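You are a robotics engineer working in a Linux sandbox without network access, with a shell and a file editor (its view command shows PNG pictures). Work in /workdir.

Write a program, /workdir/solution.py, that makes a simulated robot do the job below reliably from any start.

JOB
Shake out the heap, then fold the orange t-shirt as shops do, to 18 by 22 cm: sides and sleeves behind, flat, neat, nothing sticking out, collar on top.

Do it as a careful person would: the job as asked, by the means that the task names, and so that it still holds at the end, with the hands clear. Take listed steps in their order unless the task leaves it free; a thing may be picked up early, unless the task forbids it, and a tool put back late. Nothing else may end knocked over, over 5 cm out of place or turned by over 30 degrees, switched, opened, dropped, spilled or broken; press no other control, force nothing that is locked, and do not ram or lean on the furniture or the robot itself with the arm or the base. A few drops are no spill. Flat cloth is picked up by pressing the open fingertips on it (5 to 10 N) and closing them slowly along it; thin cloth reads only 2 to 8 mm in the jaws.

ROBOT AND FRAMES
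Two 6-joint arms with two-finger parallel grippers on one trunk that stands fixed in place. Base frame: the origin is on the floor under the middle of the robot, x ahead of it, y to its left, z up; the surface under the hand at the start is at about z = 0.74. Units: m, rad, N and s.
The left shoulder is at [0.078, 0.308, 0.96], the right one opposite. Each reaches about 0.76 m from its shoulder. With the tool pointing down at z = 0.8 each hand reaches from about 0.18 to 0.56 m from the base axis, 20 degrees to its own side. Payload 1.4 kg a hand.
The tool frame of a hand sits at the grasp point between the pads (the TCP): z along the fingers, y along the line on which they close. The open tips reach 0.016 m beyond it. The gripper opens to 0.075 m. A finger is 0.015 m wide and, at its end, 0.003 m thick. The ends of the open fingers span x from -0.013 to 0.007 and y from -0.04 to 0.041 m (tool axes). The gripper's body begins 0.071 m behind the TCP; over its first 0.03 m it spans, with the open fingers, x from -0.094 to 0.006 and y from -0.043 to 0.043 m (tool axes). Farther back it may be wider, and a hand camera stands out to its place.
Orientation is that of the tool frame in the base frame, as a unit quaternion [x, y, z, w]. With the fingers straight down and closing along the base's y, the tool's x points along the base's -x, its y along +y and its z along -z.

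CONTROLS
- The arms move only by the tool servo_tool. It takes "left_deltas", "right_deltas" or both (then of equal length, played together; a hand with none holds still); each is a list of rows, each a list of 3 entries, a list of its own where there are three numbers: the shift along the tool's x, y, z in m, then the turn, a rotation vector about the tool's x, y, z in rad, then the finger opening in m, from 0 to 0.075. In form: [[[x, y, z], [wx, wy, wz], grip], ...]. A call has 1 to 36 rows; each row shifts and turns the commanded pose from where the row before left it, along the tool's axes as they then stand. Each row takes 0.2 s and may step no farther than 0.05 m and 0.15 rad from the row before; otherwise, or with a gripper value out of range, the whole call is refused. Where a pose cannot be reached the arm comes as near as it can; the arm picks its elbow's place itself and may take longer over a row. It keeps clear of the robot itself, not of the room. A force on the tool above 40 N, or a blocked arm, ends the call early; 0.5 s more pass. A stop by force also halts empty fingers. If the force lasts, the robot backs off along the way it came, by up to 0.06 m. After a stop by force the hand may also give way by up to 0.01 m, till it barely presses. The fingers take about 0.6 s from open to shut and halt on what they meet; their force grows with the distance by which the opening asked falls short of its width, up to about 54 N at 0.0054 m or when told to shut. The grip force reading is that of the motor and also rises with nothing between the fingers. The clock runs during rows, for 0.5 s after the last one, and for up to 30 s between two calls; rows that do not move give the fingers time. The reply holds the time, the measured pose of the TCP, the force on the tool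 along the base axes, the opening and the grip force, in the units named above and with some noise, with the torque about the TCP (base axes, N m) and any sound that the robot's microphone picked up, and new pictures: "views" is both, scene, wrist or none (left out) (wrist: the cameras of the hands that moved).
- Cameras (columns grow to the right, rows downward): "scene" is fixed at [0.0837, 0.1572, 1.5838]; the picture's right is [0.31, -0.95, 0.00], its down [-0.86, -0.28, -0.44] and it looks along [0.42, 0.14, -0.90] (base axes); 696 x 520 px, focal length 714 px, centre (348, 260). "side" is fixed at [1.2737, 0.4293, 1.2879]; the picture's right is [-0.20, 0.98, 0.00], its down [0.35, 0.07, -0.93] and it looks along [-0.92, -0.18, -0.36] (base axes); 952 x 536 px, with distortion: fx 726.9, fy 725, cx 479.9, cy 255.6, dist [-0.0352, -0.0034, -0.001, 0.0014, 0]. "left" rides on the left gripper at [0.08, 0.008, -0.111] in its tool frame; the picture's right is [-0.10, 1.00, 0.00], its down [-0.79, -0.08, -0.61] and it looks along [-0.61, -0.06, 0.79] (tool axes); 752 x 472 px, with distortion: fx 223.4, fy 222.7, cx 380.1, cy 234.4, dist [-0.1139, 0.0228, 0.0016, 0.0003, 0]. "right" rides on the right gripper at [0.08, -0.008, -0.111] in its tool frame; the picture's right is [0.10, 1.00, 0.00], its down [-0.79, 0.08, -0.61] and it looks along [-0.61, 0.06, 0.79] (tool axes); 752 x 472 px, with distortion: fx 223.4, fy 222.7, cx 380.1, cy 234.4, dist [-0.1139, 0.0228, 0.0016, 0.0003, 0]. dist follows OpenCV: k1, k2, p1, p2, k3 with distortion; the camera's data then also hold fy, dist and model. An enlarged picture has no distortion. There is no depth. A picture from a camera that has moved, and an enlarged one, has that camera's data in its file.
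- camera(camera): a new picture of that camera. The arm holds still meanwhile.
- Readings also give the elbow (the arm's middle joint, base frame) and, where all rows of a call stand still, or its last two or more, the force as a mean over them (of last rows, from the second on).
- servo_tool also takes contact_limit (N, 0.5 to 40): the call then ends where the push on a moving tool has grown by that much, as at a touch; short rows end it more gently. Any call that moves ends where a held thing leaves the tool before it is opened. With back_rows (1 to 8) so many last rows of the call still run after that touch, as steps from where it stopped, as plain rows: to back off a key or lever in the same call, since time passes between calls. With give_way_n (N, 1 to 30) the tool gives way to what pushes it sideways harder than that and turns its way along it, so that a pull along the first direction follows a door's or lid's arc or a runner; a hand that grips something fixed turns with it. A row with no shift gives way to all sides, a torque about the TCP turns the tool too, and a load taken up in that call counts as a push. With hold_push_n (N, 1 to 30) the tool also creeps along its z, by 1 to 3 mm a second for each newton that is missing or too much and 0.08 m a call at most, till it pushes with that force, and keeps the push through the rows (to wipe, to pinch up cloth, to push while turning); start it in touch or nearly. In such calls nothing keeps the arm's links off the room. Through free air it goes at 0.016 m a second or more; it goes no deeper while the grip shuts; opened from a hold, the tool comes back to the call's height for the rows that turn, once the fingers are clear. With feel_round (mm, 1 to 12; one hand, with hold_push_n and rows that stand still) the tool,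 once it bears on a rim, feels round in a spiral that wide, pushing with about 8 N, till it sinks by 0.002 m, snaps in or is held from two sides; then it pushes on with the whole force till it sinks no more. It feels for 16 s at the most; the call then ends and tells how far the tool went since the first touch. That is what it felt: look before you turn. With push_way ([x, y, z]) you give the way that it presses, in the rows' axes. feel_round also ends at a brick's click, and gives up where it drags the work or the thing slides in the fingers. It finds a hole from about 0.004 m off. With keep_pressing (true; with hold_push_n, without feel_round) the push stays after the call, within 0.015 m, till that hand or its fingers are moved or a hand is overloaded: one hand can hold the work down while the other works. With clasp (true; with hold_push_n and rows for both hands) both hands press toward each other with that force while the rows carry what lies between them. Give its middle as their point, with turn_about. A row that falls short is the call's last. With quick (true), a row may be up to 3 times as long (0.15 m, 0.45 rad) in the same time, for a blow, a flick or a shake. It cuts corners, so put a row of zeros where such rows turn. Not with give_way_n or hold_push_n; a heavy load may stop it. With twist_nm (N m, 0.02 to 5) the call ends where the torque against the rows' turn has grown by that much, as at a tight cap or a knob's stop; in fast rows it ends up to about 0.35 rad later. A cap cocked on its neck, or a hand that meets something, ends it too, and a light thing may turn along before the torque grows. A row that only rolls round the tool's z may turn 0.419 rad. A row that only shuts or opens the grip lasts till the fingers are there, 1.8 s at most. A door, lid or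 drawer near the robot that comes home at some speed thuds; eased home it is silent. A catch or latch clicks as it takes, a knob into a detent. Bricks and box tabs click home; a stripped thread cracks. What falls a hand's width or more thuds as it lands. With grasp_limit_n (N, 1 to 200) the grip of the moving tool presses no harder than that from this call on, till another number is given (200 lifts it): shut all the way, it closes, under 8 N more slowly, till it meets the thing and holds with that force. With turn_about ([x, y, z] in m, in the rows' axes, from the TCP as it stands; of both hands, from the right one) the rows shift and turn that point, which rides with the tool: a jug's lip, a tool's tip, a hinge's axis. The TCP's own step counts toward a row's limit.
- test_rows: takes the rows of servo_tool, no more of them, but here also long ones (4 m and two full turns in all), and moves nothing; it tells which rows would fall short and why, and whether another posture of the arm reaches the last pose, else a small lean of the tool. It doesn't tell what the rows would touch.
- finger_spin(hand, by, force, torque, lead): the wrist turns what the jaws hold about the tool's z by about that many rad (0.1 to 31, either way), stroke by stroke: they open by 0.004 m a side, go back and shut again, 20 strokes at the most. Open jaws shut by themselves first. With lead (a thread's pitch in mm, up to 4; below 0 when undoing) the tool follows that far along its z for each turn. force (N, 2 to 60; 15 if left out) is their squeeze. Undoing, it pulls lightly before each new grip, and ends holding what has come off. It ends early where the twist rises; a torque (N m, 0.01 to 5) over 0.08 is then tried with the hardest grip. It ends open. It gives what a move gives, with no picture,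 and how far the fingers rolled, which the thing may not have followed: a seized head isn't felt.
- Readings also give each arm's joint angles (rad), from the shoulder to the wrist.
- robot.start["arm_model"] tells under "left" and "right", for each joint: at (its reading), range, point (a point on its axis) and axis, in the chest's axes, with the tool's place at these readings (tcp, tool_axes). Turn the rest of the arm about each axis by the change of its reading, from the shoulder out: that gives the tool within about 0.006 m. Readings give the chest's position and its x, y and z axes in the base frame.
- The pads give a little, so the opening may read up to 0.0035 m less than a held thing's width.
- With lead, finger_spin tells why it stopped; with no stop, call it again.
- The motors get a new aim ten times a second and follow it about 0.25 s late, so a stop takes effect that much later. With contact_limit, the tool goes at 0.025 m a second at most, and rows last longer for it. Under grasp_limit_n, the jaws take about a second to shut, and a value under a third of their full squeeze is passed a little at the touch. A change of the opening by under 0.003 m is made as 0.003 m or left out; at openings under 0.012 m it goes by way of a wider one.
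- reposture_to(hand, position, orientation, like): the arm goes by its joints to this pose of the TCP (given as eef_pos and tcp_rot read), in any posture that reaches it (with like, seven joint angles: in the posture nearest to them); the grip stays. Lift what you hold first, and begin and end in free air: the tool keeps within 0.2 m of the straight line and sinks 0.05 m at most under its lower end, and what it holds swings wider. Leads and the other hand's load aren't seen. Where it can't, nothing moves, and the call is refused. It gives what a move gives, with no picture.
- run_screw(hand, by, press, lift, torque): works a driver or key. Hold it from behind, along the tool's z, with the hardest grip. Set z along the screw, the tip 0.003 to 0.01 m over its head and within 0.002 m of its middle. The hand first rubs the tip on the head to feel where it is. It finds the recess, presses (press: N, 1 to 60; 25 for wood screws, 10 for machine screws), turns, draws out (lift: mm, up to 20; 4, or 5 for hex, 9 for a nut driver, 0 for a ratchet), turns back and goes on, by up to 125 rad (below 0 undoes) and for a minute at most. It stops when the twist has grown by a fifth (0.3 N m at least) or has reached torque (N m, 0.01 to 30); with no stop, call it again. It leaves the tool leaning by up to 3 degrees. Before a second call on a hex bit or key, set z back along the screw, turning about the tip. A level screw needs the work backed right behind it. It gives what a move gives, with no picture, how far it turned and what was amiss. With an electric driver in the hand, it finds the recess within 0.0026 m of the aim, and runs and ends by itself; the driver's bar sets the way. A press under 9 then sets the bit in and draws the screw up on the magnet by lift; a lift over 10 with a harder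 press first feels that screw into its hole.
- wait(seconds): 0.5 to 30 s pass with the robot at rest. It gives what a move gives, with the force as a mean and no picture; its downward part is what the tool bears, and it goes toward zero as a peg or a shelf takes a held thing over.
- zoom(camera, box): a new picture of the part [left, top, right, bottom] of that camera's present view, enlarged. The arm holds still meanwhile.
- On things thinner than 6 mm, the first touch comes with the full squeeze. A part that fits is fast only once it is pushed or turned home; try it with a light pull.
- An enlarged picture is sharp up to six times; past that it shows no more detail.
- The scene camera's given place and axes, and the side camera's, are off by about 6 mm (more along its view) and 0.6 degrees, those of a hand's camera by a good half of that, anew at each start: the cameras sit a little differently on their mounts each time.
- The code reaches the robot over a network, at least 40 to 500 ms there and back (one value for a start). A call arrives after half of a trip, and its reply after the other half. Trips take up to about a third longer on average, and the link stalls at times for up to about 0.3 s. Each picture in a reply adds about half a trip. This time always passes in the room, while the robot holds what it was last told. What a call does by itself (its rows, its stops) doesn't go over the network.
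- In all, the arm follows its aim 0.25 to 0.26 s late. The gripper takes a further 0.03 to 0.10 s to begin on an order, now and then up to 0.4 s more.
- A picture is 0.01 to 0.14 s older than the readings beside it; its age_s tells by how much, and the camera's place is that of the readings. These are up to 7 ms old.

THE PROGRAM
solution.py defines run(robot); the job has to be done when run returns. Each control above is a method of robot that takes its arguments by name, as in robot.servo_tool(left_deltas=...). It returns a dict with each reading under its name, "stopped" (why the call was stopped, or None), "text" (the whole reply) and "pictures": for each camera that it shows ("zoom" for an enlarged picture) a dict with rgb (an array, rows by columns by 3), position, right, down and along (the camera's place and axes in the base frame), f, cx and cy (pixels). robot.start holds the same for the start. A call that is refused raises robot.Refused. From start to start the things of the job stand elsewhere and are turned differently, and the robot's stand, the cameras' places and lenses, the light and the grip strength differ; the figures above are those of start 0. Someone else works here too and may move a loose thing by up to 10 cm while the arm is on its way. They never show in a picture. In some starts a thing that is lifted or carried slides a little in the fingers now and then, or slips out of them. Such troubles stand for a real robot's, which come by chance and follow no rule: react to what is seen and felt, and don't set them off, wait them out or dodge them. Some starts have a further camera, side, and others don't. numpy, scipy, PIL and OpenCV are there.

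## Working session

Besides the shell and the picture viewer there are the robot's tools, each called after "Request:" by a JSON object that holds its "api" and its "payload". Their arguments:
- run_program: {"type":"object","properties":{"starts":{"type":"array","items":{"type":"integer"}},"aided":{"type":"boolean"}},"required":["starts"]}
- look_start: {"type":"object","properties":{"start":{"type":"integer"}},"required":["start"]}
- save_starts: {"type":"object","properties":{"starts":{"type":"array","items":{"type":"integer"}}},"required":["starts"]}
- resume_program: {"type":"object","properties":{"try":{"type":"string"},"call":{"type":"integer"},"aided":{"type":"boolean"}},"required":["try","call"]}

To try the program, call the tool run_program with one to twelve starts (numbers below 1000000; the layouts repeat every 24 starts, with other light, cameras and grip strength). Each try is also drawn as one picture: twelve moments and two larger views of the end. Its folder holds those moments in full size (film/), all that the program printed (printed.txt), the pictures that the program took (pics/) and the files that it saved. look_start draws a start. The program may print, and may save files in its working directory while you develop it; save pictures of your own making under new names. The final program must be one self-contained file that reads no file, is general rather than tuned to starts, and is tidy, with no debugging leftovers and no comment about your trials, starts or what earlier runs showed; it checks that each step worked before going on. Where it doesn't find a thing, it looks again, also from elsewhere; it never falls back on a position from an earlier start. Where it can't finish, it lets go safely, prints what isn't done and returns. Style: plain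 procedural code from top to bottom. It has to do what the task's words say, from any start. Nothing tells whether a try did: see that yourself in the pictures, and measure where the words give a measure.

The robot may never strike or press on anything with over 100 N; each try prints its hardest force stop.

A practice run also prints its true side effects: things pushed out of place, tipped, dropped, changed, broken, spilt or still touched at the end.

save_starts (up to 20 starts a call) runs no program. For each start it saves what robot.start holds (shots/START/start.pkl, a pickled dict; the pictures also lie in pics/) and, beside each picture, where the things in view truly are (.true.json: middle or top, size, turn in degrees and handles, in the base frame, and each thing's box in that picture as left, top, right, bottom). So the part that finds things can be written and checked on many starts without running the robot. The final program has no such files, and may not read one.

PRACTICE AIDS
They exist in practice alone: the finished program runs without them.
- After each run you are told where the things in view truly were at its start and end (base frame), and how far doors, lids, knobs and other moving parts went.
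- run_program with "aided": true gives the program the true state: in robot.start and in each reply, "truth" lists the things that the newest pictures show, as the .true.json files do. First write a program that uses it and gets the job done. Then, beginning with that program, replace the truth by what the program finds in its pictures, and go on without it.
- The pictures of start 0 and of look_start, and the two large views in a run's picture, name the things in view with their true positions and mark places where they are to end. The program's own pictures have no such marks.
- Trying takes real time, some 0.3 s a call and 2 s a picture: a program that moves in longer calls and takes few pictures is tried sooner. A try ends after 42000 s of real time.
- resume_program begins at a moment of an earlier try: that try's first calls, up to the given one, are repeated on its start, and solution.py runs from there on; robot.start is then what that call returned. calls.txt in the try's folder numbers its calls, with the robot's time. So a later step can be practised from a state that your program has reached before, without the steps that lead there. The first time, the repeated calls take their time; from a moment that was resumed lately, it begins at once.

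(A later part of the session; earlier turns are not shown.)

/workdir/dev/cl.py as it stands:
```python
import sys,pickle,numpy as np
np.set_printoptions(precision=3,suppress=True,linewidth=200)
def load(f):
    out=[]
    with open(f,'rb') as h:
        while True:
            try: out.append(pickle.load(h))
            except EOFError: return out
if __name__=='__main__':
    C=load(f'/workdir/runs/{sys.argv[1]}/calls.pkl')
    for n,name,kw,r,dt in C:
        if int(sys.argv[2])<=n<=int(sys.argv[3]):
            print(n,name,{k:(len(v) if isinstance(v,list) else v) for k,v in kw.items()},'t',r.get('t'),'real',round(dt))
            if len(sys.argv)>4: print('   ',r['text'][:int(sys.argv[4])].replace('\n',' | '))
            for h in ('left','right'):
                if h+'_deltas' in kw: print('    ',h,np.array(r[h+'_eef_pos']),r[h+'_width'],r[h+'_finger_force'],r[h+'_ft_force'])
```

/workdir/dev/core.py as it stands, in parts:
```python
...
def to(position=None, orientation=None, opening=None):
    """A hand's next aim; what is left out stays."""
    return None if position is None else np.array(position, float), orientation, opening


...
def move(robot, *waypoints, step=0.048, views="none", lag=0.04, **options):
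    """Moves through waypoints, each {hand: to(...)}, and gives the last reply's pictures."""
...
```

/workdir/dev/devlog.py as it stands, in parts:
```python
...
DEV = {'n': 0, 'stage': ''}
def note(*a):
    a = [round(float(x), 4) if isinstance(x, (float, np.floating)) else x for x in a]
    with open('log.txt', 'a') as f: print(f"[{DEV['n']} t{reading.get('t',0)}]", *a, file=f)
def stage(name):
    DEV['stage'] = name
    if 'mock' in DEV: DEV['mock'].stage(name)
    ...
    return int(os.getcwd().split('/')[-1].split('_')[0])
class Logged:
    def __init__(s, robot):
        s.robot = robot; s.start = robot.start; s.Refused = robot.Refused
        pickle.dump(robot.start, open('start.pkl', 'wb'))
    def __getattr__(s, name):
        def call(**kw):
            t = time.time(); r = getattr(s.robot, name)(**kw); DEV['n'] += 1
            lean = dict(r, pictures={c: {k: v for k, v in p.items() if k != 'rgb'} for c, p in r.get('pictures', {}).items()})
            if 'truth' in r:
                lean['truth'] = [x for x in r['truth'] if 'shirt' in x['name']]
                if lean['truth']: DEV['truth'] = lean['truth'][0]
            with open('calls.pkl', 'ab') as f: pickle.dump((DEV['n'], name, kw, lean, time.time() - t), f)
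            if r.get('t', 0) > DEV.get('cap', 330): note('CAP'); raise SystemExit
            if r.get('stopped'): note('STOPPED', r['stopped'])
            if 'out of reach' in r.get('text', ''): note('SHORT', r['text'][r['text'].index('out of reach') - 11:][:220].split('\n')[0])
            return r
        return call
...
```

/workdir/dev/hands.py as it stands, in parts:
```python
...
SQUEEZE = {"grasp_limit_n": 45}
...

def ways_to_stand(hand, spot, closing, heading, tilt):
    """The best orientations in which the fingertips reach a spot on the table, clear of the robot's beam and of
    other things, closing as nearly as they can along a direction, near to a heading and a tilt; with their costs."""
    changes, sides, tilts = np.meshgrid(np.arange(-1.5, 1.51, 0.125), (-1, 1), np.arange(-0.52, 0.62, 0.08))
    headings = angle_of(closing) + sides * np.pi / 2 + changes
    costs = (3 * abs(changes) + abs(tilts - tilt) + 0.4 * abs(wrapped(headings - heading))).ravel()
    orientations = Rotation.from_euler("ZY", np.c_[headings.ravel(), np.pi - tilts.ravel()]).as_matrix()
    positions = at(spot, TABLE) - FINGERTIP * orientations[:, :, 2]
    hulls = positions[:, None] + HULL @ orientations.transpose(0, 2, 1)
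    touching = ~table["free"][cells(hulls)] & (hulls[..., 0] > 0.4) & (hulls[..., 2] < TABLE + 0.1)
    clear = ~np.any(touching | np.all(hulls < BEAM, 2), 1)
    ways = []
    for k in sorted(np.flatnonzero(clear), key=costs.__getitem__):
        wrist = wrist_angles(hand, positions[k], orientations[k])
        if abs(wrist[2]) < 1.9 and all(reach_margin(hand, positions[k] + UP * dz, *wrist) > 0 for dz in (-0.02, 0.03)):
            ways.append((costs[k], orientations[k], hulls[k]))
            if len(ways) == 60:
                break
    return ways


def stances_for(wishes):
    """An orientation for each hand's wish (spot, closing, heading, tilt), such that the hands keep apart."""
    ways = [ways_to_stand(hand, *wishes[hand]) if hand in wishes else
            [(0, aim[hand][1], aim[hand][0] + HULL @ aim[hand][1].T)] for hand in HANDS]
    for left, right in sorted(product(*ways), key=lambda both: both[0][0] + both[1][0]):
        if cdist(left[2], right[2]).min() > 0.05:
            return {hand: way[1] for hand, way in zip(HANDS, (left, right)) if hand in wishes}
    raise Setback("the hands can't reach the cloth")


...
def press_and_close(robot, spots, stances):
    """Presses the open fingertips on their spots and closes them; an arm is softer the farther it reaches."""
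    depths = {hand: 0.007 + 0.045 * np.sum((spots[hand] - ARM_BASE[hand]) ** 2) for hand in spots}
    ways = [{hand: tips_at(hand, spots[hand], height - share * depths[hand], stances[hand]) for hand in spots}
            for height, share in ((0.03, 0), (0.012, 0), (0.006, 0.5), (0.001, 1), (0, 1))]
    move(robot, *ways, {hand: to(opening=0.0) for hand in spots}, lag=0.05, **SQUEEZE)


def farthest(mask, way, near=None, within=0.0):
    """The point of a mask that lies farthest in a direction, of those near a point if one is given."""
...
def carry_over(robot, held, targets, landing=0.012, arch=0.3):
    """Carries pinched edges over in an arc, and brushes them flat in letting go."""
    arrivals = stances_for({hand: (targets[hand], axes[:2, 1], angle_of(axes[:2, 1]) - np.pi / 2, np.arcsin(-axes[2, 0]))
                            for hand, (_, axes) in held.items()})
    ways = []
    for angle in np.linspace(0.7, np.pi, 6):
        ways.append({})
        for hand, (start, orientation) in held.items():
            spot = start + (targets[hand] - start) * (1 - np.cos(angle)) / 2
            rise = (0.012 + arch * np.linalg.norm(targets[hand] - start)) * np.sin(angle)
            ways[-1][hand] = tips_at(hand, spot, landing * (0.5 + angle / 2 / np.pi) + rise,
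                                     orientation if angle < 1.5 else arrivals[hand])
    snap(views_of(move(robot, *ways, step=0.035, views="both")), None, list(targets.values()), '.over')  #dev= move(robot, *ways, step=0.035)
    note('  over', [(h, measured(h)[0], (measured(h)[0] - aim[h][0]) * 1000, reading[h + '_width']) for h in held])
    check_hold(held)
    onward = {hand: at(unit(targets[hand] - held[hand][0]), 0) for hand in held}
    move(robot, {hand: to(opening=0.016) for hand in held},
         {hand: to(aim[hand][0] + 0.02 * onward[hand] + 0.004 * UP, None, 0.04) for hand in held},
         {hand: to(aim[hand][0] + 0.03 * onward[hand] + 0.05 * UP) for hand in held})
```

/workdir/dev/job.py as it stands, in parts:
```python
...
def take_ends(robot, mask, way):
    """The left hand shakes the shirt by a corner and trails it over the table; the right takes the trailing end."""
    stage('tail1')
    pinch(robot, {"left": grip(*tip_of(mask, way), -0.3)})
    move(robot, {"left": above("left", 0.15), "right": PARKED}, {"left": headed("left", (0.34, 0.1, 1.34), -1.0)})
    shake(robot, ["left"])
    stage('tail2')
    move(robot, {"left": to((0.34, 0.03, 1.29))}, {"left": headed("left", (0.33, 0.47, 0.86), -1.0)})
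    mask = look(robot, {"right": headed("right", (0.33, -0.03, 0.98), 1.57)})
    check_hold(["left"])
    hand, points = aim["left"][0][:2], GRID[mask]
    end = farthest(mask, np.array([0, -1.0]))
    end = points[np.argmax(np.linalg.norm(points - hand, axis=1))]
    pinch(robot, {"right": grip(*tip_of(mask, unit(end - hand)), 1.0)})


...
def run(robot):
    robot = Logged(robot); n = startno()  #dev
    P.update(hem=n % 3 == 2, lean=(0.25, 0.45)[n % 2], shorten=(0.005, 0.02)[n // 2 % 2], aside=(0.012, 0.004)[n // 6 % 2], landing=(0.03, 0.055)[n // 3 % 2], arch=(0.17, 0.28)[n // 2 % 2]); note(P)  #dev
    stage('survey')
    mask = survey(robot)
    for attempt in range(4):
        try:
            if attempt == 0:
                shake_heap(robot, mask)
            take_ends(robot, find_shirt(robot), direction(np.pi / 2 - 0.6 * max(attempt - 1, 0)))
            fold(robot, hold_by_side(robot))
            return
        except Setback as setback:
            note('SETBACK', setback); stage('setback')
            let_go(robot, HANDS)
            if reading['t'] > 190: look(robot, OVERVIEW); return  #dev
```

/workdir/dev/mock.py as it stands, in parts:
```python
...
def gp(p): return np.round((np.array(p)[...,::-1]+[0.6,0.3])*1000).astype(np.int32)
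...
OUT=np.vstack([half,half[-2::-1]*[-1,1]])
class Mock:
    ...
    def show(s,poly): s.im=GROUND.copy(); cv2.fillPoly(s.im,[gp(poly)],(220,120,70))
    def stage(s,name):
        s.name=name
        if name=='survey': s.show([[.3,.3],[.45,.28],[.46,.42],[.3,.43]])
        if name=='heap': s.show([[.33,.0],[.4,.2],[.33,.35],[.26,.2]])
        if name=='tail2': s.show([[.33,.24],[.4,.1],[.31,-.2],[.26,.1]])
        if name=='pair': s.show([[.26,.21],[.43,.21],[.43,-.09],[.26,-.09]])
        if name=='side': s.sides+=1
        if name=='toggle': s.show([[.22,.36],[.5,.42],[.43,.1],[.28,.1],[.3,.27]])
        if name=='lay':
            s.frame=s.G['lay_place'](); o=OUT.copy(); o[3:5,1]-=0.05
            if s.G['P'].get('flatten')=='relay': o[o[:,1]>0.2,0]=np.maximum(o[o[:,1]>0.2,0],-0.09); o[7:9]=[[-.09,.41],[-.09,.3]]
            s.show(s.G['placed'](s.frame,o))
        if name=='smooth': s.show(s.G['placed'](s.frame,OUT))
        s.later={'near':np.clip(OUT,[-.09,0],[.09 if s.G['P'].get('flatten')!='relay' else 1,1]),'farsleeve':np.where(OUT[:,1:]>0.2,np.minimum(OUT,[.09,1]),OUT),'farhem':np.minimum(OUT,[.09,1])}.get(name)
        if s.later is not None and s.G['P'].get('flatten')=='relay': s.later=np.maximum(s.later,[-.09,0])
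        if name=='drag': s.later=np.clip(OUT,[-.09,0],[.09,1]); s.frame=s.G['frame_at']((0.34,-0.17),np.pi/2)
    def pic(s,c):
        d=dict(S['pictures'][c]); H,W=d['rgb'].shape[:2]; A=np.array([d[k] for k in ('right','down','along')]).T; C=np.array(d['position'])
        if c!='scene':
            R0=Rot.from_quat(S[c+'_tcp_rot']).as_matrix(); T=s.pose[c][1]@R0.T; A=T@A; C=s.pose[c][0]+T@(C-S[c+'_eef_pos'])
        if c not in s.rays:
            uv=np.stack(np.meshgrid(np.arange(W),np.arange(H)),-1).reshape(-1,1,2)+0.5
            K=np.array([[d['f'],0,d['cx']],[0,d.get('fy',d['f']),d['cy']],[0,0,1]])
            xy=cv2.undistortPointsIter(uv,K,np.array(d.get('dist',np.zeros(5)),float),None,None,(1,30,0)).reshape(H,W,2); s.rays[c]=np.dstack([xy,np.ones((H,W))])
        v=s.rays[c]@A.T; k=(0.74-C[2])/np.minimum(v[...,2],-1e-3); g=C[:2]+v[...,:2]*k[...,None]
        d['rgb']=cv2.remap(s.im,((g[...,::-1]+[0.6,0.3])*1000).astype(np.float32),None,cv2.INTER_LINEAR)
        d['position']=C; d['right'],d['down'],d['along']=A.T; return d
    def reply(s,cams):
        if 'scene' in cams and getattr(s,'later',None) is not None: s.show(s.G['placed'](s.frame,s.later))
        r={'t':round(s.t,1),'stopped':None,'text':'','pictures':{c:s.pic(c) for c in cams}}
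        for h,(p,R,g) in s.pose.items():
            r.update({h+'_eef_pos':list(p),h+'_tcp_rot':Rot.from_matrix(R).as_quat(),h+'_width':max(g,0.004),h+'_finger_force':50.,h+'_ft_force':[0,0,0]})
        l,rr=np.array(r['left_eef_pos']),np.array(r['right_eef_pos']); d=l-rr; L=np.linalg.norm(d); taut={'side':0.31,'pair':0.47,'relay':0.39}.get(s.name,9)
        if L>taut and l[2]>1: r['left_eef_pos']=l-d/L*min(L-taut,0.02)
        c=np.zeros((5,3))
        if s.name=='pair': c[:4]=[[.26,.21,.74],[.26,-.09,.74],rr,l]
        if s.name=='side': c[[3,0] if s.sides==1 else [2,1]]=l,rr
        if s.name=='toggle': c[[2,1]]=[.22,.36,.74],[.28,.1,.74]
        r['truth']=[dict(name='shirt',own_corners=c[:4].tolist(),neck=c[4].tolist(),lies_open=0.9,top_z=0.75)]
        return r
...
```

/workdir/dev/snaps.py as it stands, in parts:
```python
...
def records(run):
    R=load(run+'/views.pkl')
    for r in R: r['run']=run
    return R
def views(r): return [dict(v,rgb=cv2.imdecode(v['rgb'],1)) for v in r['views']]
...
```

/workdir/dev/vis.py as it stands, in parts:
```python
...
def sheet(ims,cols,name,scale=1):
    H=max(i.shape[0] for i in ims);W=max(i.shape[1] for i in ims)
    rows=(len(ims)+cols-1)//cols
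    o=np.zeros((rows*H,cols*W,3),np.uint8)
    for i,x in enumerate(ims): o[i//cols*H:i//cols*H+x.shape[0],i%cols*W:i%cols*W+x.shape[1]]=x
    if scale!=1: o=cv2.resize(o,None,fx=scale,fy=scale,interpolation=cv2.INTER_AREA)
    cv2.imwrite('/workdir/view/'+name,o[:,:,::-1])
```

```bash
cd /workdir/dev && python - <<'EOF'
import re
s=open('hands.py').read()
s=s.replace('''def ways_to_stand(''','''def tilt_of(orientation):
    return np.arcsin(-orientation[2, 0])


def ways_to_stand(''')
s=s.replace('''        if cdist(left[2], right[2]).min() > 0.05:
''','''        leaning_apart = min(tilt_of(left[1]), tilt_of(right[1])) > 0.5
        if cdist(left[2], right[2]).min() > (0.015 if leaning_apart else 0.05):
''')
s=s.replace("np.arcsin(-axes[2, 0]))\n","tilt_of(axes))\n")
s=s.replace('''    move(robot, *ways, {hand: to(opening=0.0) for hand in spots}, lag=0.05, **SQUEEZE)
''','''    shut = {hand: to(opening=0.0) for hand in spots}
    try:
        move(robot, *ways, shut, lag=0.05, **SQUEEZE)
    except Setback:  # stopped by the force of the table: the fingers are down already
        move(robot, shut, **SQUEEZE)
''')
open('hands.py','w').write(s)
s=open('job.py').read()
s=s.replace("    end = farthest(mask, np.array([0, -1.0]))\n","")
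s=s.replace('''        except Setback as setback:
            note('SETBACK', setback); stage('setback')
''','''        except Cap: return  #dev
        except Setback as setback:
            note('SETBACK', setback); stage('setback')
''')
open('job.py','w').write(s)
s=open('devlog.py').read()
s=s.replace("note('CAP'); raise SystemExit","note('CAP'); DEV['cap'] = 1e9; raise Cap")
s=s.replace("class Logged:","class Cap(Exception): pass\nclass Logged:")
open('devlog.py','w').write(s)
s=open('mock.py').read()
a=s.index("    def stage(s,name):"); b=s.index("    def pic(s,c):")
s=s[:a]+'''    def stage(s,name):
        s.name=name; s.later=None; G=s.G
        if name=='survey': s.show([[.3,.3],[.45,.28],[.46,.42],[.3,.43]])
        if name=='heap': s.show([[.33,.0],[.4,.2],[.33,.35],[.26,.2]])
        if name=='tail2': s.show([[.33,.24],[.4,.1],[.31,-.2],[.26,.1]])
        if name=='pair': s.show([[.26,.21],[.43,.21],[.43,-.09],[.26,-.09]])
        if name=='side':
            s.sides+=1; s.show([[.4,.2],[.6,.2],[.6,.5],[.4,.5]])
            if s.sides>1: cv2.fillPoly(s.im,[gp([[.48,.33],[.52,.33],[.52,.37],[.48,.37]])],(230,210,70))
        if name=='toggle': s.show([[.22,.36],[.5,.42],[.43,.1],[.28,.1],[.3,.27]])
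        near=np.clip(OUT,[-.09,0],[1,1]); near[7]=[-.09,.417]; near[8]=[-.09,.3]
        strip=np.array([[.09,0],[.09,.417],[.053,.44],[0,.425],[-.053,.44],[-.09,.417],[-.09,0]])
        if name=='lay': s.frame=G['lay_place'](0.37); s.show(G['placed'](s.frame,near))
        if name=='relay': s.frame=G['lay_place'](0.335); s.later=near
        if name=='near': s.show(G['placed'](s.frame,near))
        if name=='far': s.later=strip
        if name=='drag': s.frame=G['frame_at']((0.325,-0.16),np.pi/2); s.later=strip
        if name=='end': s.show(G['placed'](s.frame,np.minimum(strip,[1,.22])))
'''+s[b:]
s=s.replace("'relay':0.39}","'relay':0.425}")
open('mock.py','w').write(s)
EOF
cat core.py hands.py job.py devlog.py > ../solution.py; time python mock.py 52 53; cat /tmp/000_start52/log.txt | cut -c1-220
```

```text
CLOSE half 142.9 0.039
CLOSE half 142.9 0.035
CLOSE half 142.9 0.035
CLOSE half 142.9 0.035
CLOSE half 142.9 0.035
CLOSE half 145.2 0.035
CLOSE half 145.2 0.035
CLOSE half 145.2 0.037
CLOSE half 145.2 0.04
CLOSE half 145.2 0.04
CLOSE half 145.2 0.04
CLOSE half 147.1 0.033
CLOSE half 147.1 0.026
CLOSE half 147.1 0.02
CLOSE half 147.1 0.017
CLOSE half 147.1 0.017
CLOSE half 147.1 0.018
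CLOSE half 147.1 0.018
CLOSE half 147.1 0.019
CLOSE half 147.1 0.02
CLOSE half 147.1 0.021
CLOSE half 147.1 0.023
CLOSE half 147.1 0.024
CLOSE half 147.1 0.025
CLOSE half 147.1 0.026
CLOSE half 147.1 0.027
CLOSE half 147.1 0.027
CLOSE half 147.1 0.028
CLOSE half 151.2 0.028
CLOSE half 151.2 0.028
CLOSE half 151.2 0.029
CLOSE end 152.5 0.029
CLOSE end 152.5 0.026
52 time 155.00000000000003
UNREACHABLE lay 85.9 right [0.44  0.299 1.263] -0.02 [ 1.028  1.008  0.549 -0.576  0.    -0.372]
UNREACHABLE lay 85.9 right [0.44  0.299 1.263] -0.02 [ 1.028  1.008  0.549 -0.576  0.    -0.372]
CLOSE half 143.4 0.039
CLOSE half 143.4 0.035
CLOSE half 143.4 0.035
CLOSE half 143.4 0.035
CLOSE half 143.4 0.035
CLOSE half 145.7 0.035
CLOSE half 145.7 0.035
CLOSE half 145.7 0.037
CLOSE half 145.7 0.04
CLOSE half 145.7 0.04
CLOSE half 145.7 0.04
CLOSE half 147.6 0.033
CLOSE half 147.6 0.026
CLOSE half 147.6 0.02
CLOSE half 147.6 0.017
CLOSE half 147.6 0.017
CLOSE half 147.6 0.018
CLOSE half 147.6 0.018
CLOSE half 147.6 0.019
CLOSE half 147.6 0.02
CLOSE half 147.6 0.021
CLOSE half 147.6 0.023
CLOSE half 147.6 0.024
CLOSE half 147.6 0.025
CLOSE half 147.6 0.026
CLOSE half 147.6 0.027
CLOSE half 147.6 0.027
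CLOSE half 147.6 0.028
CLOSE half 151.7 0.028
CLOSE half 151.7 0.028
CLOSE half 151.7 0.029
CLOSE end 153.0 0.029
CLOSE end 153.0 0.026
53 time 155.50000000000003
[0 t0] {'hem': False, 'lean': 0.25, 'shorten': 0.005, 'aside': 0.012, 'landing': 0.055, 'arch': 0.17}
[2 t5.0] survey [643, 567, 578, 548, 522, 579, 617] {'left': array([-0.31 , -0.111], dtype=float32), 'right': array([-0.311, -0.111], dtype=float32), 'scene': array([-0.311, -0.111], dtype=float32)}
[4 t8.0] heap [0.378 0.357] 0.004
[9 t19.5] heap look [106, 102, 0] area 0.025 open 0.9 top 0.75 [0. 0. 0. 0. 0. 0. 0. 0. 0. 0. 0. 0. 0. 0. 0.]
[10 t21.6]   pinch left [0.33  0.344] moved [-0.8  0.8] agreed 88.0 shift [-0.028  0.017 -0.003]
[11 t23.5]   closed left bite 0.034 -0.004 head -1 tilt 0.04 off 0 lag [0. 0. 0.] 0 w 0.004 50.0
[15 t34.9] tail2 look [91, 0] area 0.0315 open 0.9 top 0.75 [0. 0. 0. 0. 0. 0. 0. 0. 0. 0. 0. 0. 0. 0. 0.]
[16 t37.2]   pinch right [ 0.31 -0.19] moved [ 0. -2.] agreed 76.0 shift [-0.026 -0.001  0.031]
[17 t39.1]   closed right bite 0.034 -0.004 head -5 tilt 0.04 off 0 lag [0. 0. 0.] 0 w 0.004 50.0
[18 t42.6]   stretch 0.44 0.44
[19 t43.5]   stretch 0.472 0.47
[20 t44.4]   stretch 0.504 0.484
[22 t48.8] pair [(3, 0.0), (2, 0.0)] 0.484 [0.263 0.205] [ 0.263 -0.085] len 0.2904 [ 0.26  -0.028] True open 0.9 top 0.75 [ 0.26   0.21   0.74   0.26  -0.09   0.74   0.47  -0.192  0.87   0.47   0.292  0.87   0.     0.  
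[22 t48.8]   -> {'right': (-1, 0.8)} True
[24 t52.6]   pinch right [0.264 0.206] moved [-2.  0.] agreed 72.0 shift [-0.023  0.022 -0.032]
[25 t54.5]   closed right bite 0.032 -0.004 head 59 tilt 0.28 off 14 lag [ 0. -0.  0.] 0 w 0.004 50.0
[26 t57.6]   stretch 0.2729 0.2729
[27 t58.5]   stretch 0.3049 0.3049
[28 t59.4]   stretch 0.3369 0.3169
[29 t60.9] side [(3, 0.02), (0, 0.0)] 0.3169
[30 t62.0] hang [(3, 0.005), (0, 0.0)]
[30 t62.0]   print left 0 0
[31 t66.1] toggle open 0.9 top 0.75 [0.   0.   0.   0.28 0.1  0.74 0.22 0.36 0.74 0.   0.   0.   0.   0.   0.  ]
[33 t69.9]   pinch left [0.228 0.356] moved [-4.  4.] agreed 99.0 shift [-0.003  0.035 -0.046]
[33 t69.9]   pinch right [0.284 0.104] moved [-2.  0.] agreed 99.0 shift [-0.024  0.061  0.015]
[34 t76.2]   closed left bite 0.032 -0.004 head 71 tilt 0.04 off 0 lag [0. 0. 0.] 0 w 0.004 50.0
[34 t76.2]   closed right bite 0.032 -0.004 head 133 tilt 0.04 off 0 lag [ 0. -0. -0.] 0 w 0.004 50.0
[35 t81.5]   stretch 0.2729 0.2729
[36 t82.4]   stretch 0.3049 0.3049
[37 t83.3]   stretch 0.3369 0.3169
[38 t84.8] side [(2, 0.02), (1, 0.0)] 0.3169
[39 t85.9] hang [(2, 0.005), (1, 0.0)]
[39 t85.9]   print left 449 0
[39 t85.9] place [0.37 0.2 ] 93.3921 0.0023
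[39 t85.9] place [0.37 0.2 ] 93.3921 0.0023
[41 t93.1] laid open 0.9 top 0.75 [0. 0. 0. 0. 0. 0. 0. 0. 0. 0. 0. 0. 0. 0. 0.]
[43 t97.3]   over [('left', array([0.377, 0.503, 0.768]), array([0., 0., 0.]), 0.004)]
[45 t100.7] near look [108, 89, 0] area 0.1067 open 0.9 top 0.75 [0. 0. 0. 0. 0. 0. 0. 0. 0. 0. 0. 0. 0. 0. 0.]
[45 t100.7]   flat? [0.371 0.203] 93 hem [0.146 0.002] sleeve [0.232 0.315] armpit [0.145 0.19 ] top [-0.054  0.431] area 0.1067
[45 t100.7]   profile [-0.001  0.426] [-0.092 -0.091 -0.091 -0.091 -0.092 -0.092 -0.092  0.147  0.146  0.146  0.147  0.187  0.23   0.145]
[45 t100.7] place [0.335 0.2  ] 89.9544 0.0
[46 t103.0]   pinch left [0.257 0.606] moved [0.  1.2] agreed 111.0 shift [ 0.002 -0.025 -0.088]
[46 t103.0]   pinch right [0.282 0.196] moved [ 2. -2.] agreed 65.0 shift [-0.006  0.004 -0.003]
[47 t104.9]   closed left bite 0.028 0.01 head 93 tilt 0.04 off 0 lag [ 0.  0. -0.] 0 w 0.004 50.0
[47 t104.9]   closed right bite 0.028 0.01 head 93 tilt 0.36 off 0 lag [ 0. -0. -0.] 0 w 0.004 50.0
[48 t107.4]   stretch 0.391 0.391
[49 t108.3]   stretch 0.423 0.423
[50 t109.2]   stretch 0.455 0.435
[51 t110.7] place [0.335 0.2  ] 89.9544 0.0
[52 t116.0] relaid 0.429 [('left', array([0.265, 0.629, 0.766])), ('right', array([0.265, 0.2  , 0.766]))]
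[54 t119.4] near look [116, 88, 0] area 0.1068 open 0.9 top 0.75 [0. 0. 0. 0. 0. 0. 0. 0. 0. 0. 0. 0. 0. 0. 0.]
[54 t119.4]   flat? [0.336 0.202] 90 hem [0.146 0.002] sleeve [0.232 0.317] armpit [0.146 0.19 ] top [-0.051  0.432] area 0.1068
[54 t119.4]   profile [-0.     0.428] [-0.09  -0.09  -0.09  -0.092 -0.09  -0.09  -0.09   0.148  0.148  0.148  0.148  0.188  0.23   0.14 ]
[55 t121.7]   pinch left [0.568 0.519] moved [2.8 0.8] agreed 62.0 shift [-0.041 -0.037 -0.017]
[56 t123.6]   closed left bite 0.028 -0.002 head 90 tilt 0.44 off 0 lag [0. 0. 0.] 0 w 0.004 50.0
[57 t126.9]   over [('left', array([0.293, 0.508, 0.766]), array([0., 0., 0.]), 0.004)]
[59 t130.1] far look [92, 0] area 0.0766 open 0.9 top 0.75 [0. 0. 0. 0. 0. 0. 0. 0. 0. 0. 0. 0. 0. 0. 0.]
[59 t130.1]   profile [-0.004  0.426] [-0.088 -0.088 -0.088 -0.088 -0.088 -0.088 -0.088  0.09   0.09   0.09   0.09   0.09   0.09   0.09 ]
[59 t130.1] strip [0.332 0.204] 90 0.428
[62 t136.0]   closed left bite 0.03 0.0 head 0 tilt 0.04 off 0 lag [0. 0. 0.] 0 w 0.004 50.0
[65 t142.9] drag look [106, 117, 0] area 0.0725 open 0.9 top 0.75 [0. 0. 0. 0. 0. 0. 0. 0. 0. 0. 0. 0. 0. 0. 0.]
[65 t142.9]   profile [-0.003  0.42 ] [-0.065 -0.082 -0.097 -0.095 -0.091 -0.089 -0.087  0.078  0.079  0.081  0.083  0.085  0.087  0.089]
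[65 t142.9] strip [ 0.335 -0.152] 92 0.4225
[66 t145.2]   pinch left [0.41 0.25] moved [ 0. 12.] agreed 67.0 shift [-0.026  0.057 -0.013]
[66 t145.2]   pinch right [0.238 0.249] moved [-2.  0.] agreed 101.0 shift [-0.004 -0.005  0.001]
[67 t147.1]   closed left bite 0.028 0.008 head -71 tilt 0.52 off 0 lag [ 0.  0. -0.] 0 w 0.004 50.0
[67 t147.1]   closed right bite 0.028 0.008 head 75 tilt 0.52 off 0 lag [ 0. -0. -0.] 0 w 0.004 50.0
[68 t151.2]   over [('left', array([ 0.403, -0.111,  0.809]), array([ 0.,  0., -0.]), 0.004), ('right', array([ 0.262, -0.123,  0.809]), array([ 0.,  0., -0.]), 0.004)]
[70 t155.0] end look [111, 98, 0] area 0.0343 open 0.9 top 0.75 [0. 0. 0. 0. 0. 0. 0. 0. 0. 0. 0. 0. 0. 0. 0.]
[70 t155.0] END [0.218 0.18 ] 0.8741 open 0.9 top 0.75 [0. 0. 0. 0. 0. 0. 0. 0. 0. 0. 0. 0. 0. 0. 0.]
real	0m17.753s
user	0m16.771s
sys	0m0.812s
```

```bash
cd /workdir && ls shots | head -30; ls shots/0 shots/0/pics; python - <<'EOF'
import json,glob
for n in range(24):
    fs=glob.glob(f'/workdir/shots/{n}/pics/*.true.json')
    seen={}
    for f in fs:
        d=json.load(open(f))
        things=d if isinstance(d,list) else d.get('things',d)
        for t in things: seen[t['name']]=t
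    if n==0:
        for k,t in seen.items(): print(k,{a:b for a,b in t.items() if a not in('box',)})
    print(n,[(k,t.get('middle',t.get('top')),t.get('turn')) for k,t in seen.items() if 'shirt' not in k])
EOF
```

```text
0
1
10
11
12
13
14
15
16
17
18
19
2
20
21
22
23
3
4
5
6
7
8
9
shots/0:
pics
start.pkl

shots/0/pics:
000_left.json
000_left.png
000_left.true.json
000_right.json
000_right.png
000_right.true.json
000_scene.json
000_scene.png
000_scene.true.json
000_side.json
000_side.png
000_side.true.json
orange t-shirt {'name': 'orange t-shirt', 'centre': [0.417, 0.351, 0.772], 'corners': [[0.518, 0.3, 0.744], [0.369, 0.468, 0.748], [0.319, 0.395, 0.742], [0.488, 0.251, 0.744]], 'top_z': 0.851, 'own_corners': [[0.496, 0.355, 0.741], [0.424, 0.346, 0.741], [0.368, 0.449, 0.741], [0.472, 0.274, 0.741]], 'lies_open': 0.2, 'neck': [0.333, 0.373, 0.745]}
red mailer left inner wall {'name': 'red mailer left inner wall', 'centre': [0.34, -0.158, 0.741], 'handles': [[0.34, -0.134, 0.741]], 'moves': 'turns', 'axis': [1.0, 0.0, 0.0], 'pivot': [0.34, -0.19, 0.741], 'now': 0.0, 'shut_open': [90.0, 0.0]}
red mailer left wall top {'name': 'red mailer left wall top', 'centre': [0.34, -0.193, 0.741], 'moves': 'turns', 'axis': [1.0, 0.0, 0.0], 'pivot': [0.34, -0.197, 0.741], 'now': 0.0, 'shut_open': [90.0, 0.0]}
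red mailer left outer wall {'name': 'red mailer left outer wall', 'centre': [0.34, -0.229, 0.741], 'moves': 'turns', 'axis': [1.0, 0.0, 0.0], 'pivot': [0.34, -0.262, 0.741], 'now': -0.0, 'shut_open': [90.0, 0.0]}
red mailer left front ear {'name': 'red mailer left front ear', 'centre': [0.255, -0.241, 0.741], 'handles': [[0.259, -0.223, 0.741]], 'moves': 'turns', 'axis': [1.0, 0.0, 0.0], 'pivot': [0.253, -0.265, 0.741], 'now': -0.0, 'shut_open': [90.0, 0.0]}
red mailer left back ear {'name': 'red mailer left back ear', 'centre': [0.425, -0.241, 0.741], 'handles': [[0.421, -0.223, 0.741]], 'moves': 'turns', 'axis': [1.0, 0.0, 0.0], 'pivot': [0.427, -0.265, 0.741], 'now': 0.0, 'shut_open': [90.0, 0.0]}
red mailer left lid wing {'name': 'red mailer left lid wing', 'centre': [0.511, -0.249, 0.741], 'handles': [[0.522, -0.225, 0.741]], 'moves': 'turns', 'axis': [1.0, 0.0, 0.0], 'pivot': [0.51, -0.273, 0.741], 'now': 0.0, 'shut_open': [90.0, 0.0]}
enamel basin {'name': 'enamel basin', 'centre': [0.654, 0.015, 0.78], 'size': [0.31, 0.24, 0.08], 'yaw': -88.0, 'tilt': 0, 'foot_top_z': [0.74, 0.82]}
red mailer front wall {'name': 'red mailer front wall', 'centre': [0.254, -0.35, 0.741], 'moves': 'turns', 'axis': [0.0, 1.0, 0.0], 'pivot': [0.286, -0.35, 0.741], 'now': 0.0, 'shut_open': [90.0, 0.0]}
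0 [('red mailer left inner wall', None, None), ('red mailer left wall top', None, None), ('red mailer left outer wall', None, None), ('red mailer left front ear', None, None), ('red mailer left back ear', None, None), ('red mailer left lid wing', None, None), ('enamel basin', None, None), ('red mailer front wall', None, None)]
1 [('red mailer left inner wall', None, None), ('red mailer left wall top', None, None), ('red mailer left outer wall', None, None), ('enamel basin', None, None), ('red mailer left front ear', None, None), ('red mailer left back ear', None, None)]
2 [('red mailer left inner wall', None, None), ('red mailer left wall top', None, None), ('red mailer left outer wall', None, None), ('red mailer left front ear', None, None), ('red mailer left back ear', None, None), ('enamel basin', None, None), ('red mailer left lid wing', None, None), ('red mailer', None, None), ('red mailer front wall', None, None)]
3 [('red mailer left inner wall', None, None), ('red mailer left wall top', None, None), ('red mailer left outer wall', None, None), ('red mailer left front ear', None, None), ('red mailer left back ear', None, None), ('enamel basin', None, None), ('red mailer left lid wing', None, None), ('red mailer', None, None)]
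4 [('red mailer back wall', None, None), ('red mailer lid', None, None), ('red mailer', None, None), ('red mailer right back ear', None, None), ('red mailer left back ear', None, None), ('red mailer right lid wing', None, None), ('red mailer left lid wing', None, None), ('red mailer tuck flap', None, None), ('red mailer right outer wall', None, None), ('red mailer left outer wall', None, None), ('red mailer right wall top', None, None), ('red mailer left wall top', None, None), ('red mailer front wall', None, None), ('red mailer right inner wall', None, None), ('red mailer right front ear', None, None)]
5 [('red mailer left inner wall', None, None), ('red mailer left wall top', None, None), ('red mailer left outer wall', None, None), ('red mailer left front ear', None, None), ('red mailer left back ear', None, None), ('red mailer left lid wing', None, None), ('enamel basin', None, None), ('red mailer', None, None), ('red mailer front wall', None, None), ('red mailer back wall', None, None)]
6 [('red mailer left inner wall', None, None), ('red mailer left wall top', None, None), ('red mailer left outer wall', None, None), ('enamel basin', None, None), ('red mailer left front ear', None, None), ('red mailer left back ear', None, None)]
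7 [('red mailer left inner wall', None, None), ('red mailer left wall top', None, None), ('red mailer left outer wall', None, None), ('red mailer left front ear', None, None), ('red mailer left back ear', None, None), ('red mailer left lid wing', None, None), ('enamel basin', None, None), ('red mailer', None, None), ('red mailer front wall', None, None), ('red mailer back wall', None, None)]
8 [('red mailer left inner wall', None, None), ('red mailer left wall top', None, None), ('red mailer left outer wall', None, None), ('red mailer left front ear', None, None), ('red mailer left back ear', None, None), ('enamel basin', None, None)]
9 [('red mailer left inner wall', None, None), ('red mailer left wall top', None, None), ('red mailer left outer wall', None, None), ('red mailer left front ear', None, None), ('red mailer left back ear', None, None), ('enamel basin', None, None), ('red mailer left lid wing', None, None)]
10 [('red mailer left inner wall', None, None), ('red mailer left wall top', None, None), ('red mailer left outer wall', None, None), ('red mailer left front ear', None, None), ('red mailer left back ear', None, None), ('red mailer left lid wing', None, None), ('enamel basin', None, None), ('red mailer', None, None), ('red mailer front wall', None, None), ('red mailer back wall', None, None)]
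11 [('red mailer left back ear', None, None), ('red mailer left lid wing', None, None), ('red mailer back wall', None, None), ('red mailer left outer wall', None, None), ('red mailer lid', None, None), ('red mailer left wall top', None, None), ('red mailer left inner wall', None, None), ('red mailer', None, None), ('red mailer tuck flap', None, None), ('red mailer left front ear', None, None), ('red mailer right back ear', None, None), ('red mailer right lid wing', None, None), ('red mailer front wall', None, None), ('red mailer right outer wall', None, None), ('leaflet', None, None)]
12 [('red mailer left inner wall', None, None), ('red mailer left wall top', None, None), ('red mailer left outer wall', None, None), ('enamel basin', None, None), ('red mailer left front ear', None, None), ('red mailer left back ear', None, None), ('red mailer left lid wing', None, None)]
13 [('red mailer left inner wall', None, None), ('red mailer left wall top', None, None), ('red mailer left front ear', None, None), ('red mailer left outer wall', None, None)]
14 [('red mailer left inner wall', None, None), ('red mailer left wall top', None, None), ('red mailer left outer wall', None, None), ('red mailer left front ear', None, None), ('enamel basin', None, None)]
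15 [('red mailer left inner wall', None, None), ('red mailer left wall top', None, None), ('red mailer left outer wall', None, None), ('red mailer left front ear', None, None), ('enamel basin', None, None), ('red mailer left back ear', None, None), ('red mailer left lid wing', None, None)]
16 [('red mailer left inner wall', None, None), ('red mailer left wall top', None, None), ('red mailer left front ear', None, None), ('red mailer left outer wall', None, None)]
17 [('red mailer left inner wall', None, None), ('red mailer left wall top', None, None), ('red mailer left outer wall', None, None), ('red mailer left front ear', None, None), ('red mailer left back ear', None, None), ('enamel basin', None, None), ('red mailer left lid wing', None, None)]
18 [('red mailer left inner wall', None, None), ('red mailer left wall top', None, None), ('red mailer left outer wall', None, None), ('red mailer left front ear', None, None), ('red mailer left back ear', None, None), ('enamel basin', None, None), ('red mailer left lid wing', None, None)]
19 [('red mailer left inner wall', None, None), ('red mailer left wall top', None, None), ('red mailer left outer wall', None, None), ('enamel basin', None, None), ('red mailer left front ear', None, None), ('red mailer left back ear', None, None), ('red mailer left lid wing', None, None)]
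20 [('red mailer left inner wall', None, None), ('red mailer left wall top', None, None), ('enamel basin', None, None), ('red mailer left outer wall', None, None)]
21 [('red mailer left inner wall', None, None), ('red mailer left wall top', None, None), ('red mailer left outer wall', None, None), ('red mailer left front ear', None, None)]
22 [('red mailer left inner wall', None, None), ('red mailer left wall top', None, None), ('enamel basin', None, None), ('red mailer left outer wall', None, None), ('red mailer left front ear', None, None)]
23 [('red mailer left inner wall', None, None), ('red mailer left wall top', None, None), ('red mailer left outer wall', None, None), ('red mailer left front ear', None, None), ('red mailer left back ear', None, None), ('red mailer left lid wing', None, None), ('enamel basin', None, None), ('red mailer', None, None), ('red mailer front wall', None, None), ('red mailer back wall', None, None)]
```

```bash
cd /workdir/dev && python snaps.py a.png 2 1 '/tmp/000_start52' 'drag.look|end' && echo ok
```

```text
ok
```

View /workdir/view/a.png

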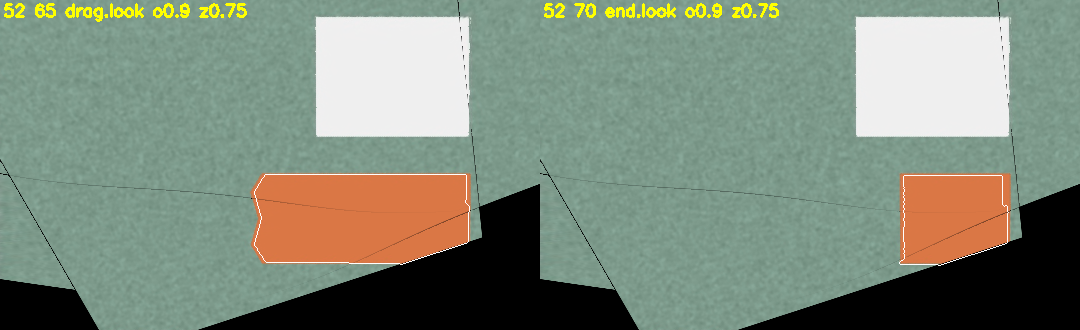

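```bash
cd /workdir && python - <<'EOF'
import json,glob
for n in range(24):
    seen={}
    for f in glob.glob(f'/workdir/shots/{n}/pics/*.true.json'):
        d=json.load(open(f))
        things=d if isinstance(d,list) else d.get('things',d)
        for t in things: seen[t['name']]=t
    m=seen.get('red mailer left inner wall',{}); b=seen.get('enamel basin',{})
    print(n,m.get('handles'),m.get('axis'),b.get('centre'),b.get('yaw'))
EOF
```

```text
0 [[0.34, -0.134, 0.741]] [1.0, 0.0, 0.0] [0.654, 0.015, 0.78] -88.0
1 [[0.29, -0.234, 0.741]] [1.0, 0.0, 0.0] [0.627, -0.062, 0.78] -95.0
2 [[0.29, -0.134, 0.741]] [1.0, 0.0, 0.0] [0.61, 0.02, 0.78] -79.0
3 [[0.29, -0.134, 0.741]] [1.0, 0.0, 0.0] [0.62, 0.03, 0.78] -86.0
4 None None None None
5 [[0.29, -0.134, 0.741]] [1.0, 0.0, 0.0] [0.613, 0.067, 0.78] -92.0
6 [[0.29, -0.184, 0.741]] [1.0, 0.0, 0.0] [0.61, -0.006, 0.78] -83.0
7 [[0.29, -0.084, 0.741]] [1.0, 0.0, 0.0] [0.61, 0.116, 0.78] -80.0
8 [[0.34, -0.184, 0.741]] [1.0, 0.0, 0.0] [0.652, -0.019, 0.78] -93.0
9 [[0.29, -0.184, 0.741]] [1.0, 0.0, 0.0] [0.625, -0.037, 0.78] -95.0
10 [[0.29, -0.134, 0.741]] [1.0, 0.0, 0.0] [0.617, 0.058, 0.78] -98.0
11 [[0.29, -0.184, 0.741]] [1.0, 0.0, 0.0] None None
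12 [[0.29, -0.184, 0.741]] [1.0, 0.0, 0.0] [0.593, -0.023, 0.78] -75.0
13 [[0.39, -0.234, 0.741]] [1.0, 0.0, 0.0] None None
14 [[0.34, -0.234, 0.741]] [1.0, 0.0, 0.0] [0.646, -0.064, 0.78] -92.0
15 [[0.29, -0.184, 0.741]] [1.0, 0.0, 0.0] [0.587, -0.022, 0.78] -90.0
16 [[0.39, -0.234, 0.741]] [1.0, 0.0, 0.0] None None
17 [[0.29, -0.184, 0.741]] [1.0, 0.0, 0.0] [0.618, -0.012, 0.78] -84.0
18 [[0.29, -0.184, 0.741]] [1.0, 0.0, 0.0] [0.631, 0.022, 0.78] -88.0
19 [[0.29, -0.184, 0.741]] [1.0, 0.0, 0.0] [0.594, -0.006, 0.78] -78.0
20 [[0.29, -0.234, 0.741]] [1.0, 0.0, 0.0] [0.616, -0.065, 0.78] -86.0
21 [[0.34, -0.234, 0.741]] [1.0, 0.0, 0.0] None None
22 [[0.29, -0.234, 0.741]] [1.0, 0.0, 0.0] [0.602, -0.046, 0.78] -76.0
23 [[0.29, -0.134, 0.741]] [1.0, 0.0, 0.0] [0.598, 0.039, 0.78] -81.0
```

```bash
cd /workdir/dev && python - <<'EOF'
import snaps,cv2,numpy as np
from vis import sheet
R=snaps.records('/workdir/runs/010_start41')
print([(r['n'],r['tag'],[v['camera'] for v in r['views']]) for r in R])
r=R[-1]
print(r['hands'])
sheet([v['rgb'] for v in snaps.views(r)],2,'a.png',1)
EOF
```

```text
[(2, 'survey', ['left', 'right', 'right', 'left', 'scene', 'right', 'left']), (9, 'heap.look', ['scene', 'right', 'left']), (10, 'tail1.pinch', ['right']), (16, 'setback.look', ['scene', 'right', 'left']), (19, 'heap.pinch', ['left']), (26, 'heap.look', ['scene', 'right', 'left']), (27, 'tail1.pinch', ['right']), (33, 'tail2.look', ['scene', 'left']), (34, 'tail2.pinch', ['left']), (42, 'pair.look', ['scene', 'right', 'left']), (44, 'pair.pinch', ['right']), (52, 'side.hang', ['scene', 'right', 'left']), (55, 'lay.over', ['scene', 'left']), (57, 'lay.look', ['scene', 'left']), (58, 'relay.pinch', ['left']), (69, 'relay.over', ['scene', 'right']), (71, 'near.look', ['scene', 'right',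 'left']), (72, 'farsleeve.pinch', ['left']), (75, 'farsleeve.over', ['scene', 'left']), (77, 'farsleeve.look', ['scene', 'left']), (78, 'farhem.pinch', ['left']), (81, 'farhem.over', ['scene', 'left']), (83, 'farhem.look', ['scene', 'left']), (84, 'half.pinch', ['left']), (87, 'half.over', ['scene', 'left']), (89, 'end.look', ['scene', 'right', 'left'])]
{'left': (array([0.297, 0.44 , 1.149]), array([[-0.855, -0.281,  0.436],
       [-0.194,  0.953,  0.234],
       [-0.481,  0.115, -0.869]])), 'right': (array([ 0.332, -0.078,  1.074]), array([[ 0.414, -0.894,  0.174],
       [-0.906, -0.385,  0.176],
       [-0.09 , -0.23 , -0.969]]))}
```

View /workdir/view/a.png

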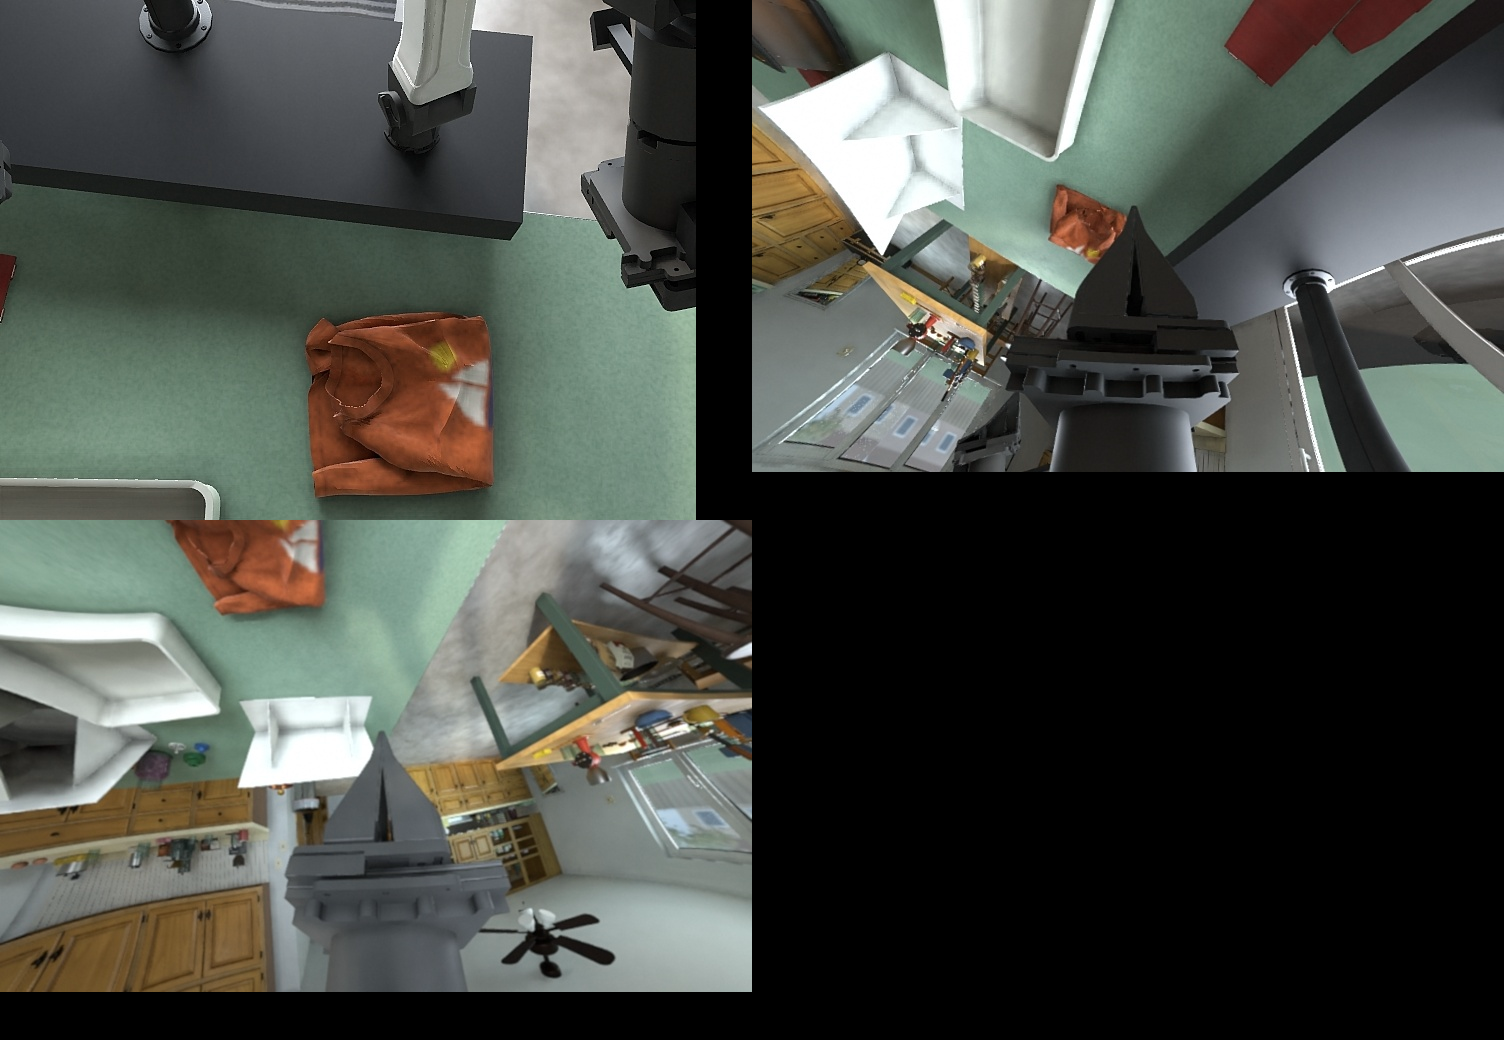

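```bash
cd /workdir/dev && python - <<'EOF'
import glob,os,time
from cl import load
for run in sorted(glob.glob('/workdir/runs/01[0-3]_*')+glob.glob('/workdir/runs/009_*')):
    if not os.path.exists(run+'/calls.pkl'): print(run,'none'); continue
    C=load(run+'/calls.pkl')
    print(run.split('/')[-1],time.strftime('%H:%M',time.gmtime(os.path.getmtime(run+'/start.pkl'))),time.strftime('%H:%M',time.gmtime(os.path.getmtime(run+'/calls.pkl'))),len(C),C[-1][3].get('t'),round(sum(c[4] for c in C)))
EOF
```

```text
/workdir/runs/009_start0 none
010_start36 07:48 09:19 67 174.0 5458
010_start37 07:48 09:57 100 255.0 7751
010_start38 07:48 07:55 4 11.5 402
010_start39 07:46 09:40 80 219.2 6800
010_start40 07:48 09:20 71 184.9 5497
010_start41 07:48 09:46 89 242.9 7078
010_start42 07:46 09:40 83 219.2 6851
010_start43 07:48 09:19 81 190.3 5474
010_start44 07:46 07:48 3 10.1 107
010_start45 07:46 07:48 3 10.0 97
010_start46 07:46 09:22 66 195.5 5728
010_start47 07:46 09:46 81 216.3 7170
/workdir/runs/011_start0 none
012_start48 10:36 10:47 13 29.4 639
012_start49 10:36 10:47 13 32.1 687
013_start50 10:49 10:58 13 31.5 511
013_start51 10:49 11:05 13 52.6 955
```

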